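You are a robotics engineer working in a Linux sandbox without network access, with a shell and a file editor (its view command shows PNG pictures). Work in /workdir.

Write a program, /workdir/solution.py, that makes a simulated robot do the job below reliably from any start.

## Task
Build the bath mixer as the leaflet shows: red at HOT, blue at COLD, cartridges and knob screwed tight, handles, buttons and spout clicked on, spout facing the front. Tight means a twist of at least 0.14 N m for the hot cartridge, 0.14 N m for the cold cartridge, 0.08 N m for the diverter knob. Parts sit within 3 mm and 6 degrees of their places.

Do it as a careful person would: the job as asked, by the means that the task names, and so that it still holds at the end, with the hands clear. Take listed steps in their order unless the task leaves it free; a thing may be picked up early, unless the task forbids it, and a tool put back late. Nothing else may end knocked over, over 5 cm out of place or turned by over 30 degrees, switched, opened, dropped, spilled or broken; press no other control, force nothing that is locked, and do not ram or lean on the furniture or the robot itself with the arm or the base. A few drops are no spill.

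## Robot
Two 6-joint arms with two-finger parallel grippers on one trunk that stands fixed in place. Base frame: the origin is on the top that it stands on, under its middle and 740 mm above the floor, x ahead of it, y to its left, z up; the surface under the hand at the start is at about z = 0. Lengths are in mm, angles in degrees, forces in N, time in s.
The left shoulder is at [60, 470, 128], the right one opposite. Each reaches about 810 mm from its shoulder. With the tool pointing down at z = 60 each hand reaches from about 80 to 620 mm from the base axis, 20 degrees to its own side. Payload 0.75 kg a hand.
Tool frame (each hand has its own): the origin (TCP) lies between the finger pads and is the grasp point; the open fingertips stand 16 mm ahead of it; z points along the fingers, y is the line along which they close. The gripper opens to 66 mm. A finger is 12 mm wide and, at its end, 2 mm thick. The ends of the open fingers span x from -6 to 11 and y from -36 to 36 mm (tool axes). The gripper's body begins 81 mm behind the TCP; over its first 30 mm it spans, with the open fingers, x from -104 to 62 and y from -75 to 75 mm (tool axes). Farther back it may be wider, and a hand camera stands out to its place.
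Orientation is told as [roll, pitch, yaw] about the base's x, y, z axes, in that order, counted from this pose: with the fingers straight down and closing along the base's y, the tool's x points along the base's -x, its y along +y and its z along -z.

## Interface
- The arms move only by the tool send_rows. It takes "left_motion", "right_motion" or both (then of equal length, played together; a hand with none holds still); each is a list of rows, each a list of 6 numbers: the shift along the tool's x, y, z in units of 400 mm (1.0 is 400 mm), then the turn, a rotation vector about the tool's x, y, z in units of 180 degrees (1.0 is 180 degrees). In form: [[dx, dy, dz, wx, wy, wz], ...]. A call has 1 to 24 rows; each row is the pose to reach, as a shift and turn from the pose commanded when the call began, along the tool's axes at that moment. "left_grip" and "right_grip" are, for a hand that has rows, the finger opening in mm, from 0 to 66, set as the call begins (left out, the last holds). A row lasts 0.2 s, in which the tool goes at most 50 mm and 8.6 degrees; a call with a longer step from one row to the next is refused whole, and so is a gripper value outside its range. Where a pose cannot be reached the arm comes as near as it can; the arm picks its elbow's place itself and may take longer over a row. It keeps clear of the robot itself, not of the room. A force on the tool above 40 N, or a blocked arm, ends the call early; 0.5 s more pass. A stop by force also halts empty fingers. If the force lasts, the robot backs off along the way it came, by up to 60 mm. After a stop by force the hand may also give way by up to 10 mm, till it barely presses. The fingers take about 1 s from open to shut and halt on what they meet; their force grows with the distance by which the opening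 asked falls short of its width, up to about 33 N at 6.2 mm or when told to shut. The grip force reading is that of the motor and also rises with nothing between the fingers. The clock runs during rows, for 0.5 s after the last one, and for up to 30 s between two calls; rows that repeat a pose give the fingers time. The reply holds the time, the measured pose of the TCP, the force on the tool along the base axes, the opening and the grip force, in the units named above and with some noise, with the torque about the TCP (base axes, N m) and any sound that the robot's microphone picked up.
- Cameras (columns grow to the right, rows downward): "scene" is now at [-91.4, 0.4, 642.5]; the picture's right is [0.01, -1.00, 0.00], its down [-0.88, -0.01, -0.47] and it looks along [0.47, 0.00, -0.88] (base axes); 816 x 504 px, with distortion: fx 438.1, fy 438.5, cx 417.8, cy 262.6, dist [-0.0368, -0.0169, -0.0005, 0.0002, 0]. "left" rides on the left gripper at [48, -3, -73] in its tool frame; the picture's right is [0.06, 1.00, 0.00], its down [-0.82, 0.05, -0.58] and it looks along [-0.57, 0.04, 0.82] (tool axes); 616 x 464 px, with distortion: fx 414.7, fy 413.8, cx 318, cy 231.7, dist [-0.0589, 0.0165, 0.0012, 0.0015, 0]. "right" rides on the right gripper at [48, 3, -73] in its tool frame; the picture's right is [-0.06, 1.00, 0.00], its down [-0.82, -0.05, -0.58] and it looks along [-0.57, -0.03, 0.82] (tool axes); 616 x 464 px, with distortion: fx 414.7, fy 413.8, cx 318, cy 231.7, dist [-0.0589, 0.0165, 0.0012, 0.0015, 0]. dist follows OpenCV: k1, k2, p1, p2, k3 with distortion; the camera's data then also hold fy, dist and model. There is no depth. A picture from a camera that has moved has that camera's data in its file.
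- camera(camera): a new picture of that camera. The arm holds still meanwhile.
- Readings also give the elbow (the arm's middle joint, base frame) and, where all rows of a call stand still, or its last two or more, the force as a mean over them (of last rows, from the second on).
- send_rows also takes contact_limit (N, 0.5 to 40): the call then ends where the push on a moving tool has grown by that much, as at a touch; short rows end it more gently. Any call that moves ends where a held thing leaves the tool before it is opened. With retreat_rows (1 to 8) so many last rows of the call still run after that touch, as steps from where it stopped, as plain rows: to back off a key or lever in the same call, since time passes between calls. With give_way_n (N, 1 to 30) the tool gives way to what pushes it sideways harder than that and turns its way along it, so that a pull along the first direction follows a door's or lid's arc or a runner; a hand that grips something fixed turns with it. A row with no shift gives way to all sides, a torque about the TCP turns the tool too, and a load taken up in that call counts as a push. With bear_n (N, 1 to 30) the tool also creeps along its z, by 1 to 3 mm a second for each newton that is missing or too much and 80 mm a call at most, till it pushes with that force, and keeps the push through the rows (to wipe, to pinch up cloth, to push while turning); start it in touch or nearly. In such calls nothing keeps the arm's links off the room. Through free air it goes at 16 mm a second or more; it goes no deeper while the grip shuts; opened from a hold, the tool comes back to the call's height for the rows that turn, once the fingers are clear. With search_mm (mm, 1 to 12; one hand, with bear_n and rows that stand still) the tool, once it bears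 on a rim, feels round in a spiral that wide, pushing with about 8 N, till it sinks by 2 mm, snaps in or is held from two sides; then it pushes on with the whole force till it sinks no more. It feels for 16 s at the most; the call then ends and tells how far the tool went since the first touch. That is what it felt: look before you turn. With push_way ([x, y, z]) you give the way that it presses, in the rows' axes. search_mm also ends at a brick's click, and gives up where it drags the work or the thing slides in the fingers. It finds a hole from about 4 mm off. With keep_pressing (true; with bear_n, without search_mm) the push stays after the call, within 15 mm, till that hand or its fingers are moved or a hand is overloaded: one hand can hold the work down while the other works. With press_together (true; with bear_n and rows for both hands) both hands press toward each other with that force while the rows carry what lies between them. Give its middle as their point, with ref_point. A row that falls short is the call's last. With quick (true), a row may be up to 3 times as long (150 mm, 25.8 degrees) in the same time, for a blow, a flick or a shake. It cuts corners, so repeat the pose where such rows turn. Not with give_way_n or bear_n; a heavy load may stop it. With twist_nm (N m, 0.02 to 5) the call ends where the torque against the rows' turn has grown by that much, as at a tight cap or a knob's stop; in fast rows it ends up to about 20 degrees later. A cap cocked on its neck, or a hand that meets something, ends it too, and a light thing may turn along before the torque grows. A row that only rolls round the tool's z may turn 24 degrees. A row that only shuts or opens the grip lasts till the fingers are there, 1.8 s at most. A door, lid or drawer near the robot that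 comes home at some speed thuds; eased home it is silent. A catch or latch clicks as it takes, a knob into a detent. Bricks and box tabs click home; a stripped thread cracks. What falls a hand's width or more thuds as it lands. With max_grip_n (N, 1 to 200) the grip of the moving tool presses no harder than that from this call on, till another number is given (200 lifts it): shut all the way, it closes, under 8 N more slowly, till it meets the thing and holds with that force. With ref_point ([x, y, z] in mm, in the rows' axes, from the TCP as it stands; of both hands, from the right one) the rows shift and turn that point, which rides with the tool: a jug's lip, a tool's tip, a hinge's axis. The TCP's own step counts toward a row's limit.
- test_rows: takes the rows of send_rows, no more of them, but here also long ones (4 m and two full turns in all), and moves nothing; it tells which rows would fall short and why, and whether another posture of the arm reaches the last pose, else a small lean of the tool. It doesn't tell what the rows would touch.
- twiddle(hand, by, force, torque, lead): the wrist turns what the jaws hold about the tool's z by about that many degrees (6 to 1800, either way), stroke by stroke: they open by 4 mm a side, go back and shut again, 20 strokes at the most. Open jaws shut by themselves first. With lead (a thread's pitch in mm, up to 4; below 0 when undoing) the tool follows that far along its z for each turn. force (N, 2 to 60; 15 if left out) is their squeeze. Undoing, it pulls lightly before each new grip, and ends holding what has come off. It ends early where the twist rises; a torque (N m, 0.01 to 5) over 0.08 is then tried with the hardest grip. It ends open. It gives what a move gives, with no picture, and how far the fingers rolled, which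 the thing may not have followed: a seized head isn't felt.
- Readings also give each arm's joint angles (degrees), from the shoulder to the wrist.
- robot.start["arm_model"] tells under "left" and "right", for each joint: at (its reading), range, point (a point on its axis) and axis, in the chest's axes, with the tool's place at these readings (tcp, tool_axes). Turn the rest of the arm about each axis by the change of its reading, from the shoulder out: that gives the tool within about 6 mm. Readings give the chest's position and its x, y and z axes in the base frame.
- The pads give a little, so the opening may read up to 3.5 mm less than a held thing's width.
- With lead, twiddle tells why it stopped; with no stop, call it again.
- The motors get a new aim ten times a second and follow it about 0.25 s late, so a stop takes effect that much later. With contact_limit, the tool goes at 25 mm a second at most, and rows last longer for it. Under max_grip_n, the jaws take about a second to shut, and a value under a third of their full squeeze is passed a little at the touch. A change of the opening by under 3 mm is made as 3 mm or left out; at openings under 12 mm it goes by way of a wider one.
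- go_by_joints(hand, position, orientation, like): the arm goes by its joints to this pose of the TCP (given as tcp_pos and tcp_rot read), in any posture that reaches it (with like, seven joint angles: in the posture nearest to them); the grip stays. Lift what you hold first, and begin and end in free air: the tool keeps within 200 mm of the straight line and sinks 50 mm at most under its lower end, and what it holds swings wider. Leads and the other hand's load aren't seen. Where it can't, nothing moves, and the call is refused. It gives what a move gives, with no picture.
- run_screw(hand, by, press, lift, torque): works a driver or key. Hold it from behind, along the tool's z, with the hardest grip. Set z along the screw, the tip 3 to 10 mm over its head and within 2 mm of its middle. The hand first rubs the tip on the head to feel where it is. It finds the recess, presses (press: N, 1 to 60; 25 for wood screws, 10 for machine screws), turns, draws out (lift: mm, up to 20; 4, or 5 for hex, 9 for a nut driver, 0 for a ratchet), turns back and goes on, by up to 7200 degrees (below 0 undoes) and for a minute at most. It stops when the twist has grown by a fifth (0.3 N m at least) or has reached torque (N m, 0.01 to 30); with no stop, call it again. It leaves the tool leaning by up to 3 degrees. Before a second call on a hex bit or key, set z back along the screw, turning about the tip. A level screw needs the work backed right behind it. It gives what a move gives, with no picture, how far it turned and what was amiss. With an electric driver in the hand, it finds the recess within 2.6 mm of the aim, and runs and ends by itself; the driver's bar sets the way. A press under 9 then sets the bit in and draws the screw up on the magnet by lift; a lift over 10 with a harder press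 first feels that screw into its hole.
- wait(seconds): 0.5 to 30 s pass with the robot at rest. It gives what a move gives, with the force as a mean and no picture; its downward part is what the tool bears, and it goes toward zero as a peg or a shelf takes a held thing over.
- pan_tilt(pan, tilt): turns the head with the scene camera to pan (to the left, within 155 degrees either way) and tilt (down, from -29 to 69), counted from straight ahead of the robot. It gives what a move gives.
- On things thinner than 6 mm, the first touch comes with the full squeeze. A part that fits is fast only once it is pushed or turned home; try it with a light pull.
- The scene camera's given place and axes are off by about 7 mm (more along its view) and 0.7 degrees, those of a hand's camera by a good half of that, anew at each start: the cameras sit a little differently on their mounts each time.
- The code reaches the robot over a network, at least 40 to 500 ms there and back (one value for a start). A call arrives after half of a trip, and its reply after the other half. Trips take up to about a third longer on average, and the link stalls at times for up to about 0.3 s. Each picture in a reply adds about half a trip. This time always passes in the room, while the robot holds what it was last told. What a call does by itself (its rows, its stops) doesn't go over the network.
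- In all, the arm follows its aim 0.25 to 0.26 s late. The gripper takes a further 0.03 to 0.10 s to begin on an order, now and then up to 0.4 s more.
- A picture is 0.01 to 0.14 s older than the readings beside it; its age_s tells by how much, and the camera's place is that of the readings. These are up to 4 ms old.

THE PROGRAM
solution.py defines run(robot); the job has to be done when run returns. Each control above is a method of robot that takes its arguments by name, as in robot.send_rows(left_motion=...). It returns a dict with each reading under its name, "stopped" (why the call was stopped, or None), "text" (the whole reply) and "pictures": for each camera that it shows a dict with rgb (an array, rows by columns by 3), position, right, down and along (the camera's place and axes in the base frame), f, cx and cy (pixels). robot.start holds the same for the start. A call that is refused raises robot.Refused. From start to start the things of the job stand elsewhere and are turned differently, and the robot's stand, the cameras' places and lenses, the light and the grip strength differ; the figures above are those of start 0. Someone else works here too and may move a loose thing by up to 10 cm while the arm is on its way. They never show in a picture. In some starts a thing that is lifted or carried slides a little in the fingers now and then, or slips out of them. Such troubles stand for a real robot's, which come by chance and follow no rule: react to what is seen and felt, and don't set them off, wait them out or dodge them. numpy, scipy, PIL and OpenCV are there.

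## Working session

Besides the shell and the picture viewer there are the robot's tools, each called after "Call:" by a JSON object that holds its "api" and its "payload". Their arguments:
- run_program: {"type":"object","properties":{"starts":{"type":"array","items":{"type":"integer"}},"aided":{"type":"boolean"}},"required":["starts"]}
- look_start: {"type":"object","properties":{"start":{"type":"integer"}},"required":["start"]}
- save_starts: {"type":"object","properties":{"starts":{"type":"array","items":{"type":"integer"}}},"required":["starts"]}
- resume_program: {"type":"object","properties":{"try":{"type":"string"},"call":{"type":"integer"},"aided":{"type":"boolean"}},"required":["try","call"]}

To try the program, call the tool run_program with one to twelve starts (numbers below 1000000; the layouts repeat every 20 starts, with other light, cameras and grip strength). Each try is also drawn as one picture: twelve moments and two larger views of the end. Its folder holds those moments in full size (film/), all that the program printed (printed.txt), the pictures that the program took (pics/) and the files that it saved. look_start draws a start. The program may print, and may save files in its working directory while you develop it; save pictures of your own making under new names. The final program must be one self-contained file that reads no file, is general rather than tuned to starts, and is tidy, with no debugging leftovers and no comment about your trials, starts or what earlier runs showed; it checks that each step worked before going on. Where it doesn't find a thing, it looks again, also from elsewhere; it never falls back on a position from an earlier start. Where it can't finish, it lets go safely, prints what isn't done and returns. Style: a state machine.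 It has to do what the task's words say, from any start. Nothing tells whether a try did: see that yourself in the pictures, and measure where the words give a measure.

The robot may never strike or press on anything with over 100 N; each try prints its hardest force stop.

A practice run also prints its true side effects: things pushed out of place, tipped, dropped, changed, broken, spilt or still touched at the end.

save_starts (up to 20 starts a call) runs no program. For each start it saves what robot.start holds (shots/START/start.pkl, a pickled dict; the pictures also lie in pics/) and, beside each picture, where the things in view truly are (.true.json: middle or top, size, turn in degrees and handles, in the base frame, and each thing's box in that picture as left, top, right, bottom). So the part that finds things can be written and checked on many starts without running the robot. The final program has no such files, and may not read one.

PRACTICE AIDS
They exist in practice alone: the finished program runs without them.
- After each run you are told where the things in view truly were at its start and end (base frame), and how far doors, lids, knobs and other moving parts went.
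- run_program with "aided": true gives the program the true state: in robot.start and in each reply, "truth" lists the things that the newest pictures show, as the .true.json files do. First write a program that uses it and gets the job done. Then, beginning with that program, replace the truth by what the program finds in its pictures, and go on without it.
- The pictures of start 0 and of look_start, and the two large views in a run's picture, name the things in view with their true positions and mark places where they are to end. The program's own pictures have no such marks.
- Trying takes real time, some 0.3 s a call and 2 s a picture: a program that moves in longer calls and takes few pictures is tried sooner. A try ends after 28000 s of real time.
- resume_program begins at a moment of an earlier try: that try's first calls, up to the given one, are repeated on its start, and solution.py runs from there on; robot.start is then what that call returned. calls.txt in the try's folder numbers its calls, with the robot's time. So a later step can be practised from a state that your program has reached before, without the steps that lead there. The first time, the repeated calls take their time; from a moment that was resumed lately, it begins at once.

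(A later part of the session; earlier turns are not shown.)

```bash
cd /workdir; sed -n 1,620p solution.py
```

```text
"""Builds the bath mixer of the leaflet with two soft arms and three cameras.

Lengths are in mm and angles in degrees. Things are found by fitting their outlines to the edges
in a picture. The mixer body is the gauge for everything else: it corrects the head camera and
calibrates both arms. The job itself is the state machine in class Job, at the end.
"""
import copy
from dataclasses import dataclass, field
from enum import Enum, auto
from functools import cached_property

import cv2
import numpy as np
from scipy.optimize import least_squares


# ---------------------------------------------------------------- geometry

X, Y, Z = np.eye(3)
DOWN = np.diag([-1.0, 1.0, -1.0])


def norm(v):
    return float(np.linalg.norm(v))


def unit(v):
    return np.asarray(v, float) / (norm(v) + 1e-12)


def wrap(angle, period=360.0):
    return (angle + period / 2) % period - period / 2


def heading(v):
    return float(np.degrees(np.arctan2(v[1], v[0])))


def angle_between(a, b):
    return float(np.degrees(np.arccos(np.clip(unit(a) @ unit(b), -1, 1))))


def rotation(vector):
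    """The matrix of a rotation vector."""
    return cv2.Rodrigues(np.radians(np.asarray(vector, float)))[0]


def rotation_vector(matrix):
    skew = np.array([matrix[2, 1] - matrix[1, 2], matrix[0, 2] - matrix[2, 0],
                     matrix[1, 0] - matrix[0, 1]]) / 2
    cosine = (np.trace(matrix) - 1) / 2
    if cosine < -0.99:
        return np.degrees(cv2.Rodrigues(matrix)[0].ravel())
    return unit(skew) * np.degrees(np.arctan2(norm(skew), cosine))


def turn_onto(a, b):
    """The smallest rotation that takes direction a to direction b."""
    return rotation(unit(np.cross(a, b)) * angle_between(a, b))


def orthonormal(matrix):
    u, _, vt = np.linalg.svd(np.asarray(matrix, float))
    return u @ vt


class Pose:
    """A position p and axes R (columns)."""

    def __init__(self, p=(0, 0, 0), R=np.eye(3)):
        self.p = np.array(p, float)
        self.R = np.array(R, float)

    @staticmethod
    def upright(p, yaw=0.0):
        return Pose(p, rotation(yaw * Z))

    def __matmul__(self, other):
        return Pose(self.p + self.R @ other.p, self.R @ other.R)

    def __call__(self, points):
        return np.asarray(points, float) @ self.R.T + self.p

    def inv(self):
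        return Pose(-self.R.T @ self.p, self.R.T)

    def shifted(self, by):
        return Pose(self.p + by, self.R)

    def turned(self, R, about):
        return Pose(about + R @ (self.p - about), R @ self.R)

    def toward(self, other, share):
        turn = rotation_vector(other.R @ self.R.T)
        return Pose(self.p + share * (other.p - self.p), rotation(share * turn) @ self.R)

    @property
    def yaw(self):
        return heading(self.R[:, 0])

    @property
    def tilt(self):
        return angle_between(self.R[:, 2], Z)


@dataclass
class Rod:
    """A solid cylinder from a to b."""
    a: np.ndarray
    b: np.ndarray
    r: float

    def __post_init__(self):
        self.a, self.b = np.array(self.a, float), np.array(self.b, float)
        self.length = norm(self.b - self.a)
        self.axis = (self.b - self.a) / self.length
        self.middle, self.bound = (self.a + self.b) / 2, np.hypot(self.length / 2, self.r)

    @staticmethod
    def post(r, z0, z1, x=0.0, y=0.0):
        return Rod([x, y, z0], [x, y, z1], r)

    def at(self, pose):
        return Rod(pose(self.a), pose(self.b), self.r)

    def skin(self, spacing=12.0):
        """Points on its surface."""
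        ring = corners(4 * int(2 * self.r / spacing + 1.5), self.r, 0) @ turn_onto(Z, self.axis + 1e-6 * X).T
        return np.vstack([at + ring for at in np.linspace(self.a, self.b, int(self.length / spacing) + 2)])

    def distance(self, points):
        along = (points - self.a) @ self.axis
        off = np.linalg.norm(points - self.a - along[:, None] * self.axis, axis=1) - self.r
        out = np.abs(along - self.length / 2) - self.length / 2
        return np.hypot(np.maximum(off, 0), np.maximum(out, 0)) + np.minimum(np.maximum(off, out), 0)

    def hides(self, points, eye):
        """Which of the points lie behind the rod, seen from the eye."""
        sight = eye - points
        sight /= np.linalg.norm(sight, axis=1)[:, None]
        height, climb = (points - self.a) @ self.axis, sight @ self.axis
        start = points - self.a - height[:, None] * self.axis
        across = sight - climb[:, None] * self.axis
        a, b = (across ** 2).sum(1) + 1e-12, (start * across).sum(1)
        root = np.sqrt(np.maximum(b * b - a * ((start ** 2).sum(1) - self.r ** 2), 0))
        climb = np.where(np.abs(climb) < 1e-9, 1e-9, climb)
        ends = np.sort([-height / climb, (self.length - height) / climb], axis=0)
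        enter = np.maximum(np.maximum((-b - root) / a, ends[0]), 0)
        return np.minimum((-b + root) / a, ends[1]) - enter > 1.5


@dataclass
class Box:
    """A solid box with its middle at pose."""
    pose: Pose
    half: tuple

    def __post_init__(self):
        self.middle, self.bound = self.pose.p, norm(self.half)

    def at(self, pose):
        return Box(pose @ self.pose, self.half)

    def skin(self, spacing=16.0):
        """Points on its surface."""
        steps = [np.linspace(-1, 1, int(2 * half / spacing) + 2) for half in self.half]
        grid = np.stack(np.meshgrid(*steps), -1).reshape(-1, 3)
        return self.pose(grid[np.abs(grid).max(1) == 1] * self.half)

    def distance(self, points):
        out = np.abs((points - self.pose.p) @ self.pose.R) - self.half
        return np.linalg.norm(np.maximum(out, 0), axis=1) + np.minimum(out.max(1), 0)

    def hides(self, points, eye):
        start = (points - self.pose.p) @ self.pose.R
        sight = (eye - points) @ self.pose.R
        sight /= np.linalg.norm(sight, axis=1)[:, None]
        sight = np.where(np.abs(sight) < 1e-9, 1e-9, sight)
        ends = np.sort([(-start - self.half) / sight, (self.half - start) / sight], axis=0)
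        return ends[1].min(1) - np.maximum(ends[0].max(1), 0) > 1.5


def gaps(points, solids, far=40.0):
    """The distance from the points to each solid, up to far."""
    low, high = points.min(0), points.max(0)
    middles = np.array([solid.middle for solid in solids]).reshape(-1, 3)
    near = np.linalg.norm(middles - middles.clip(low, high), axis=1) - [solid.bound for solid in solids] < far
    return np.array([min(solid.distance(points).min(), far) if close else far for solid, close in zip(solids, near)])


# A curve is an array with a point and its tangent in each row.

def circle(r, z, count=40, x=0.0, y=0.0):
    a = (np.arange(count) + 0.5) * 2 * np.pi / count
    return np.c_[x + r * np.cos(a), y + r * np.sin(a), z + 0 * a, -np.sin(a), np.cos(a), 0 * a]


def line(a, b, count=10, trim=0.08):
    a, b = np.array(a, float), np.array(b, float)
    share = np.linspace(trim, 1 - trim, count)[:, None]
    return np.c_[a + share * (b - a), np.tile(unit(b - a), (count, 1))]


def polygon(points, count=8, trim=0.12):
    return np.vstack([line(a, b, count, trim) for a, b in zip(points, np.roll(points, -1, 0))])


def corners(count, r, z, turn=0.0):
    a = np.radians(turn + np.arange(count) * 360 / count)
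    return np.c_[r * np.cos(a), r * np.sin(a), z + 0 * a]


def flanks(rod, eye, count=6, end_r=None):
    """The two lines that bound a rod (with end_r, a cone) for the eye."""
    to_eye = eye - rod.a
    to_eye = to_eye - rod.axis * (to_eye @ rod.axis)
    near = min(rod.r / (norm(to_eye) + 1e-9), 0.99)
    side = np.cross(rod.axis, unit(to_eye)) * np.sqrt(1 - near * near)
    spokes = [near * unit(to_eye) + sign * side for sign in (1, -1)]
    return np.vstack([line(rod.a + rod.r * s, rod.b + (end_r or rod.r) * s, count, 0.12) for s in spokes])


def placed(curve, pose):
    return np.c_[pose(curve[:, :3]), curve[:, 3:] @ pose.R.T]


def seen_past(curve, solids, eye):
    """The part of a curve that the solids do not hide."""
    for solid in solids:
        curve = curve[~solid.hides(curve[:, :3], eye)]
    return curve


# ---------------------------------------------------------------- pictures and outline fitting

DIRECTIONS = 12
PAD = 200       # blurred edge maps have this border, so that outlines may slide out of the picture


def ramp(values, low, high):
    return np.clip((values - low) / (high - low), 0, 1)


def table_colour(rgb):
    """The colour of the green table top in a picture that shows a fair part of it."""
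    pixels = rgb.reshape(-1, 3)[::7] + 1.0
    pixels = pixels[pixels[:, 1] > 45]
    red, blue = np.log(pixels[:, [0, 2]] / pixels[:, 1:2]).T
    plain = (red < 0.15) & (np.abs(blue + 0.2) < 0.45)
    pixels, tint = pixels[plain], (red + blue)[plain]
    level = np.percentile(tint, 15)
    for _ in range(4):
        level = np.median(tint[np.abs(tint - level) < 0.07])
    return np.median(pixels[np.abs(tint - level) < 0.07], axis=0)


class View:
    """A picture with the pose of its camera (x right, y down, z along)."""

    def __init__(self, picture, table=None):
        self.rgb = np.asarray(picture["rgb"])
        self.height, self.width = self.rgb.shape[:2]
        self.smooth = cv2.GaussianBlur(self.rgb.astype(np.float32), (0, 0), 0.8)
        axes = np.array([picture["right"], picture["down"], picture["along"]], float).T
        self.pose = Pose(picture["position"], orthonormal(axes))
        self.focal = np.array([picture["f"], picture.get("fy", picture["f"])], float)
        self.centre = np.array([picture["cx"], picture["cy"]], float) - 0.5
        self.dist = np.array(picture.get("dist", np.zeros(5)), float)
        self.clear = np.ones((self.height, self.width), bool)
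        self.table = table_colour(self.smooth) if table is None else table
        self.screens = []       # what stands between the camera and the table
        self._paints, self._energy = None, {}

    @property
    def eye(self):
        return self.pose.p

    def project(self, points):
        local = (np.asarray(points, float) - self.pose.p) @ self.pose.R
        depth = np.maximum(local[..., 2], 1.0)
        x, y = np.clip(local[..., 0] / depth, -1.6, 1.6), np.clip(local[..., 1] / depth, -1.6, 1.6)
        r2 = np.minimum(x * x + y * y, 2.0)
        k1, k2, p1, p2, k3 = self.dist
        radial = 1 + r2 * (k1 + r2 * (k2 + r2 * k3))
        bent = [x * radial + 2 * p1 * x * y + p2 * (r2 + 2 * x * x),
                y * radial + p1 * (r2 + 2 * y * y) + 2 * p2 * x * y]
        return np.stack(bent, -1) * self.focal + self.centre

    def rays(self, pixels):
        flat = (np.array(pixels, float).reshape(-1, 1, 2) - self.centre) / self.focal
        if not len(flat):
            return np.zeros((0, 3))
        flat = cv2.undistortPoints(flat, np.eye(3), self.dist).reshape(-1, 2)
        return np.c_[flat, np.ones(len(flat))] @ self.pose.R.T

    def on_level(self, pixels, z):
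        """Where the rays of these pixels meet the level z."""
        rays = self.rays(pixels)
        return self.eye + rays * ((z - self.eye[2]) / np.minimum(rays[:, 2], -1e-3))[:, None]

    def scale(self, point):
        """Pixels to a mm at that point."""
        return self.focal[0] / max((point - self.eye) @ self.pose.R[:, 2], 20.0)

    def shows(self, pixels, margin=3):
        inside = ((pixels > margin) & (pixels < np.array([self.width, self.height]) - 1 - margin)).all(1)
        column, row = np.round(pixels[inside]).astype(int).T
        inside[inside] = self.clear[row, column]
        return inside

    def paints(self):
        """For each paint a map, from 0 to 1, of how well the pixels match it."""
        if self._paints is None:
            ratio = np.log((self.smooth + 8) / (self.table + 8)).astype(np.float32)
            light, red, blue = ratio[..., 1], ratio[..., 0] - ratio[..., 1], ratio[..., 2] - ratio[..., 1]
            lit = ramp(ratio.max(2), -1.5, -1.0)
            plain = ramp(np.hypot(red - 0.1, blue - 0.1), 0.16, 0.09)
            self._paints = {
                "table": ramp(np.hypot(red, 0.7 * blue + 0.01), 0.1, 0.05) * lit,
                "black": ramp(ratio.max(2), -0.8, -1.3),
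                "chrome": plain * ramp(red + blue, 0.04, 0.13) * ramp(light, -1.7, -1.2),
                "white": plain * ramp(red + blue, 0.04, 0.12) * ramp(light, -0.1, 0.2),
                "brass": ramp(blue, -0.35, -0.6) * ramp(red, 0.1, 0.2) * ramp(red, 0.85, 0.65) * lit,
                "wood": ramp(np.hypot(red - 0.32, 0.6 * (blue + 0.22)), 0.2, 0.12) * lit,
                "red": ramp(red + 0.35 * np.minimum(blue, 0), 0.35, 0.6) * lit,
                "blue": ramp(blue - red, 0.2, 0.45) * ramp(blue, 0.1, 0.25) * ramp(ratio[..., 2], -1.6, -1.1)}
            self._paints["coloured"] = np.maximum(self._paints["red"], self._paints["blue"])
        return self._paints

    def match(self, paint, points):
        """How well those of the points that are in view match a paint."""
        pixels = self.project(points).reshape(-1, 2)
        column, row = np.round(pixels[self.shows(pixels, 1)]).astype(int).T
        return self.paints()[paint][row, column]

    def sample(self, paint, points):
        """A paint's map at a two-way array of points; 0 out of view."""
        pixels = self.project(points).astype(np.float32)
        return cv2.remap(self.paints()[paint], pixels, None, cv2.INTER_LINEAR)

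    def without(self, solids):
        """The view with these solids blotted out; the larger they are, the wider the margin."""
        covered = np.zeros((self.height, self.width), np.uint8)
        for solid in solids:
            points = solid.skin()
            points = points[(points - self.eye) @ self.pose.R[:, 2] > 30]
            if len(points):
                hull = cv2.convexHull(np.round(self.project(points)).astype(np.int32))
                cv2.fillConvexPoly(covered, hull, 1)
                cv2.polylines(covered, [hull], True, 1, 1 + int((4 + solid.bound / 28) * self.scale(points.mean(0))))
        self.paints(), self.energy()
        rest = copy.copy(self)
        rest.clear = self.clear & (covered == 0)
        return rest

    def peaks(self, paint, blur):
        """The pixels where a paint is denser than around them, best first."""
        cover = self.paints()[paint] * self.clear
        density = cv2.GaussianBlur(cover, (0, 0), blur) - cv2.GaussianBlur(cover, (0, 0), 3 * blur)
        rows, columns = np.nonzero((density >= cv2.dilate(density, np.ones((2 * int(blur) + 3,) * 2)))
                                   & (density > 0.07))
        return np.c_[columns, rows][np.argsort(-density[rows, columns])]

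    def extent(self, paint, pixel):
        """About how many pixels wide the patch of a paint is that a pixel lies in."""
        painted = self.paints()[paint] > 0.6
        _, labels, sizes, _ = cv2.connectedComponentsWithStats(painted.astype(np.uint8))
        label = labels[int(pixel[1]), int(pixel[0])]
        return np.sqrt(sizes[label, cv2.CC_STAT_AREA]) if label else 0.0

    def patches(self, paint, least=4):
        """The middle pixels of the patches of a paint."""
        _, _, sizes, middles = cv2.connectedComponentsWithStats((self.paints()[paint] > 0.5).astype(np.uint8))
        return middles[1:][sizes[1:, cv2.CC_STAT_AREA] >= least]

    def trace(self, curve):
        """The pixels of a curve and its normals there."""
        pixels = self.project(curve[:, :3])
        along = self.project(curve[:, :3] + 0.1 * curve[:, 3:]) - pixels
        along /= np.linalg.norm(along, axis=1)[:, None] + 1e-12
        return pixels, np.c_[along[:, 1], -along[:, 0]]

    def energy(self, blur=0.0):
        """For each direction a map, from 0 to 1, of how clearly an edge runs across it."""
        if blur not in self._energy and blur:
            self._energy[blur] = [np.pad(cv2.GaussianBlur(m, (0, 0), blur), PAD) for m in self.energy()]
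        elif blur not in self._energy:
            gx, gy = cv2.Sobel(self.smooth, -1, 1, 0) / 8, cv2.Sobel(self.smooth, -1, 0, 1) / 8
            xx, xy, yy = [cv2.transform(m, np.ones((1, 3)) / 3) for m in (gx * gx, gx * gy, gy * gy)]
            maps = []
            for a in np.arange(DIRECTIONS) * np.pi / DIRECTIONS:
                c, s = float(np.cos(a)), float(np.sin(a))
                across = np.maximum(xx * c * c + 2 * xy * c * s + yy * s * s, 0)
                edge = np.maximum(np.sqrt(across) - 2 * np.sqrt(np.maximum(xx + yy - across, 0)) - 0.5, 0)
                maps.append(edge / (edge + 3) * self.clear)
            self._energy[blur] = maps
        return self._energy[blur]

    def nearest_edges(self, pixels, normals, reach):
        """The offset along each normal to the likeliest edge within reach, and its strength."""
        steps = np.arange(-reach - 1, reach + 1.01, 0.5)
        along = np.c_[-normals[:, 1], normals[:, 0]]
        profile = 0
        for aside in (-1, 0, 1):
            at = (pixels + aside * along)[:, None] + steps[None, :, None] * normals[:, None]
            profile = profile + cv2.remap(self.smooth, at.astype(np.float32), None, cv2.INTER_CUBIC,
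                                          borderMode=cv2.BORDER_REPLICATE) / 3
        slope = np.sqrt(((profile[:, 2:] - profile[:, :-2]) ** 2).mean(2))
        before, here, after = slope[:, :-2], slope[:, 1:-1], slope[:, 2:]
        steps = steps[2:-2]
        peaks = here * ((here >= before) & (here > after))
        merit = peaks / (peaks + 4) * np.exp(-0.5 * (steps / (0.7 * reach)) ** 2)
        best = np.arange(len(pixels)), merit.argmax(1)
        bend = np.minimum(before[best] - 2 * here[best] + after[best], -1e-6)
        return steps[best[1]] + np.clip(0.25 * (before[best] - after[best]) / bend, -0.5, 0.5), peaks[best]


@dataclass
class Fit:
    """A fitted pose, the pixels and normals of its outline, which of them lie on edges, and how firm it is."""
    pose: Pose
    pixels: np.ndarray = field(default_factory=lambda: np.zeros((0, 2)))
    normals: np.ndarray = field(default_factory=lambda: np.zeros((0, 2)))
    hits: np.ndarray = field(default_factory=lambda: np.zeros(0, bool))
    information: np.ndarray = None

    @property
    def count(self):
        return len(self.hits)

    @property
    def support(self):
        return float(self.hits.sum() / max(self.count, 1))

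    def support_beyond(self, other):
        """The support of those parts of the outline that the other fit does not have too."""
        offsets = self.pixels[:, None] - other.pixels
        shared = ((np.abs((offsets * self.normals[:, None]).sum(2)) < 1.5) & (np.linalg.norm(offsets, axis=2) < 13)
                  & (np.abs(self.normals @ other.normals.T) > 0.9)).any(1)
        return (self.hits[~shared].sum() + 2) / (np.sum(~shared) + 4)


def direction_bins(normals):
    return np.round(np.arctan2(normals[:, 1], normals[:, 0]) * DIRECTIONS / np.pi).astype(int) % DIRECTIONS


def outline_at(view, outline, pose, screens=()):
    return seen_past(placed(outline(pose.inv()(view.eye)), pose), screens, view.eye)


def search(view, outline, guesses, reach, screens=(), blur=1.5, keep=1, level=False):
    """Slides each guessed pose up to reach pixels over the picture; gives the best poses.

    They keep their distance from the camera or, with level, their height.
    """
    reach = min(int(reach), PAD // 2)
    size, maps = 2 * reach + 1, view.energy(blur)
    offsets = np.arange(-reach, reach + 1) / (reach + 1e-9)
    favour = 1 - 0.08 * (offsets[:, None] ** 2 + offsets[None] ** 2)
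    found = []
    for guess in guesses:
        curve = outline_at(view, outline, guess, screens)
        pixels, normals = view.trace(curve)
        near = ((pixels > -reach) & (pixels < np.array([view.width, view.height]) - 1 + reach)).all(1)
        if near.sum() < 8:
            continue
        score = np.zeros((size, size), np.float32)
        for (u, v), k in zip(np.round(pixels[near]).astype(int) + PAD - reach, direction_bins(normals[near])):
            score += maps[k][v:v + size, u:u + size]
        score *= favour / len(curve)
        middle = curve[near, :3].mean(0)
        depth = (middle - view.eye) @ view.pose.R[:, 2]
        for _ in range(keep):
            v, u = np.unravel_index(score.argmax(), score.shape)
            pixel = view.project(middle) + [u - reach, v - reach]
            there = view.on_level(pixel, middle[2])[0] if level else view.eye + view.rays(pixel)[0] * depth
            found.append((float(score[v, u]), guess.shifted(there - middle)))
            score[max(v - 8, 0):v + 9, max(u - 8, 0):u + 9] = 0
    return [pose for _, pose in sorted(found, key=lambda item: -item[0])[:keep]]


def refine(view, outline, pose, shift, turn, screens=(), reaches=(5, 3, 2), prior=None, pivot=None):
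    """Pulls an outline onto the nearest edges.

    shift and turn tell how far the pose may be off the prior, along and about the axes of the
    view's frame; it turns about the pivot.
    """
    prior = prior or pose
    anchor = np.zeros(3) if pivot is None else prior.inv()(pivot)
    stiffness = 1 / np.r_[np.broadcast_to(shift, 3), np.broadcast_to(turn, 3)].clip(1e-3) ** 2
    fit = Fit(pose)
    for reach in reaches:
        curve = outline_at(view, outline, pose, screens)
        pixels, normals = view.trace(curve)
        shown = view.shows(pixels)
        if shown.sum() < 8:
            return Fit(pose)
        points, pixels, normals = pose.inv()(curve[shown, :3]), pixels[shown], normals[shown]
        offsets, strength = view.nearest_edges(pixels, normals, reach)
        edges = pixels + offsets[:, None] * normals
        for _ in range(3):
            world, centre = pose(points), pose(anchor)
            now = view.project(world)
            miss = ((now - edges) * normals).sum(1)
            slope = np.stack([((view.project(world + 0.01 * axis) - now) * normals).sum(1) / 0.01
                              for axis in (X, Y, Z)], 1)
            jacobian = np.c_[slope, np.radians(np.cross(world - centre, slope))]
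            weight = (strength > 2) * strength / (strength + 3) / (1 + (miss / (reach / 4)) ** 2)
            information = jacobian.T @ (jacobian * weight[:, None])
            drift = np.r_[centre - prior(anchor), rotation_vector(pose.R @ prior.R.T)]
            step = -np.linalg.solve(information + np.diag(stiffness),
                                    jacobian.T @ (miss * weight) + stiffness * drift)
            pose = pose.turned(rotation(step[3:]), centre).shifted(step[:3])
        column, row = np.round(edges).astype(int).clip(0, [view.width - 1, view.height - 1]).T
        clarity = np.array([view.energy()[k][v, u] for k, v, u in zip(direction_bins(normals), row, column)])
        fit = Fit(pose, now, normals, (np.abs(miss) < 1.0) & (clarity > 0.25), information)
    return fit


# ---------------------------------------------------------------- the mixer body
# Its frame lies on the table under the middle of the plate, with x to the back and y to HOT.

PLATE = Box(Pose([0, 0, 11]), (72.5, 150, 11))
PLATE_TOP, PORT_TOP = 22.0, 78.0
PORTS = {"hot": (-12.5, 90.0), "hub": (-12.5, 0.0), "cold": (-12.5, -90.0)}
DIVERTER, DIVERTER_TOP, STUD_TOP = (42.5, 0.0), 69.0, 83.0
BODY_SOLIDS = [Rod.post(20.9, 22, PORT_TOP, *at) for at in PORTS.values()] + [
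    Rod([-12.5, -90, 44], [-12.5, 90, 44], 13), Rod([-12.5, 0, 46], [42.5, 0, 46], 9),
    Rod.post(12, 30, DIVERTER_TOP, *DIVERTER)]


def label_corners(side):
    return np.array([[-66.5, 68 * side, 22.2], [-48.5, 68 * side, 22.2],
                     [-48.5, 112.1 * side, 22.2], [-66.5, 112.1 * side, 22.2]])


LABELS = [Box(Pose(label_corners(side).mean(0)), (9, 22, 0.2)) for side in (1, -1)]


def body_outline(eye):
    curves = [circle(12, DIVERTER_TOP, 24, *DIVERTER),
              flanks(Rod.post(2.9, 71, STUD_TOP - 1, *DIVERTER), eye, 4)]
    for name, at in PORTS.items():
        curves += [circle(20.8, PORT_TOP, 40, *at), circle(12, PORT_TOP, 24, *at)]
        if name != "hub":
            curves += [circle(27, 25.8, 40, *at), circle(21.15, 58, 48, *at), circle(21.15, 64, 48, *at),
                       polygon(label_corners(np.sign(at[1])), 7)]
    rounding = 3.3
    for out, along, far, long, count in ((X, Y, 72.5, 150, 28), (-X, Y, 72.5, 150, 28),
                                         (Y, X, 150, 72.5, 14), (-Y, X, 150, 72.5, 14)):
        if eye @ out < far - 10:
            middle = out * (far - rounding) + Z * (22 - rounding)
            edge = flanks(Rod(middle - along * long * 1.2, middle + along * long * 1.2, rounding), eye, count)
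            curves.append(edge[edge[:, :3] @ out > far - rounding])
    bores = [circle(10.5, PORT_TOP - 1.5, 24, *at) for at in PORTS.values()]
    return np.vstack([seen_past(np.vstack(curves), BODY_SOLIDS, eye)] + bores)


def fit_body(view, outline, body, doubt, screens=()):
    """Fits the body in a hand's picture; doubt is by how many degrees the hand may be off."""
    along = view.pose.R[:, 2]
    spread = np.linspace(-doubt, doubt, 2 * int(doubt / 2) + 1) if doubt >= 2 else [0]
    guesses = [body.turned(rotation(spin * along), view.eye).shifted(3 * depth * along)
               for spin in spread for depth in spread]
    reaches = (12, 8, 5, 3, 2) if doubt > 2 else (7, 5, 3, 2)
    fits = [refine(view, outline, guess, 3 * doubt, doubt, screens, reaches, body, view.eye)
            for guess in search(view, outline, guesses, 10 + 14 * doubt, screens, 2.0, 2 + doubt // 2)]
    best = max(fits, key=lambda fit: fit.support, default=Fit(body))
    return refine(view, outline, best.pose, 10 * doubt, 3 * doubt, screens, (2,), body)


def find_body(view, outline):
    """Finds the body in the head's picture, from a red patch that has a plate and a blue label beside it."""
    hot = label_corners(1).mean(0)
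    cold = line(*label_corners(-1).reshape(2, 2, 3).mean(1), 5)[:, :3]
    plate = np.array([[x, y, 22] for x in (-35, 30, 60) for y in (-135, -45, 45, 135)])
    around = np.array([[x, y, 0] for x in (-92, 110) for y in (-130, -60, 60, 130)]
                      + [[x, y, 0] for x in (-50, 50) for y in (-175, 175)])
    guesses = [Pose.upright(patch, yaw) @ Pose(-hot)
               for patch in view.on_level(view.patches("red"), hot[2]) for yaw in range(0, 360, 3)]
    signs = ((-1, "blue", cold), (1, "table", plate), (-1, "table", around))
    guesses.sort(key=lambda guess: sum(sign * np.sum(view.match(paint, guess(points))) / len(points)
                                       for sign, paint, points in signs))
    fits = [refine(view, outline, guess, (30, 30, 7), (0.5, 0.5, 5), view.screens, (4, 3, 2, 1.5))
            for guess in search(view, outline, guesses[:16], 16, view.screens, keep=3)]
    return max(fits, key=lambda fit: fit.support * fit.count, default=Fit(Pose()))


# ---------------------------------------------------------------- the loose things
# A thing's frame lies at the foot of its axis, with z up as it is mounted.

RED, BLUE = 1, -1


@dataclass(eq=False)
class Shape:
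    """What a thing looks like and how it is held."""
    name: str
    height: float
    solids: list
    edges: list                 # curves that are fixed on it
    rounds: list                # rods, with their end radius, whose flanks show
    paints: dict                # for each of its paints, points that have it
    marked: np.ndarray = None   # points that are red or blue
    period: float = 0.0         # turned by this angle it looks the same; 0 if it is round
    width: float = 0.0          # between the jaws
    tips: float = 0.0           # how high on it the fingertips are
    seat: float = 3.4           # where along the tool's x its axis lies
    jaws: float = 0.0           # the tool's yaw on it, give or take the period
    crown: tuple = ()           # the opening and the height at which fingertips can push it down
    fallen: tuple = ()          # rotation vectors that tip it into the other ways in which it can lie

    def outline(self, eye):
        edges = np.vstack(self.edges)
        curves = [flanks(rod, eye, flank_points(rod, eye), end_r) for rod, end_r in self.rounds]
        across = np.abs(edges[:, 3:] @ unit(eye - self.middle)) < 0.92
        return seen_past(np.vstack([edges[across], *curves]), self.solids, eye)

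    def at(self, pose):
        return [solid.at(pose) for solid in self.solids]
```

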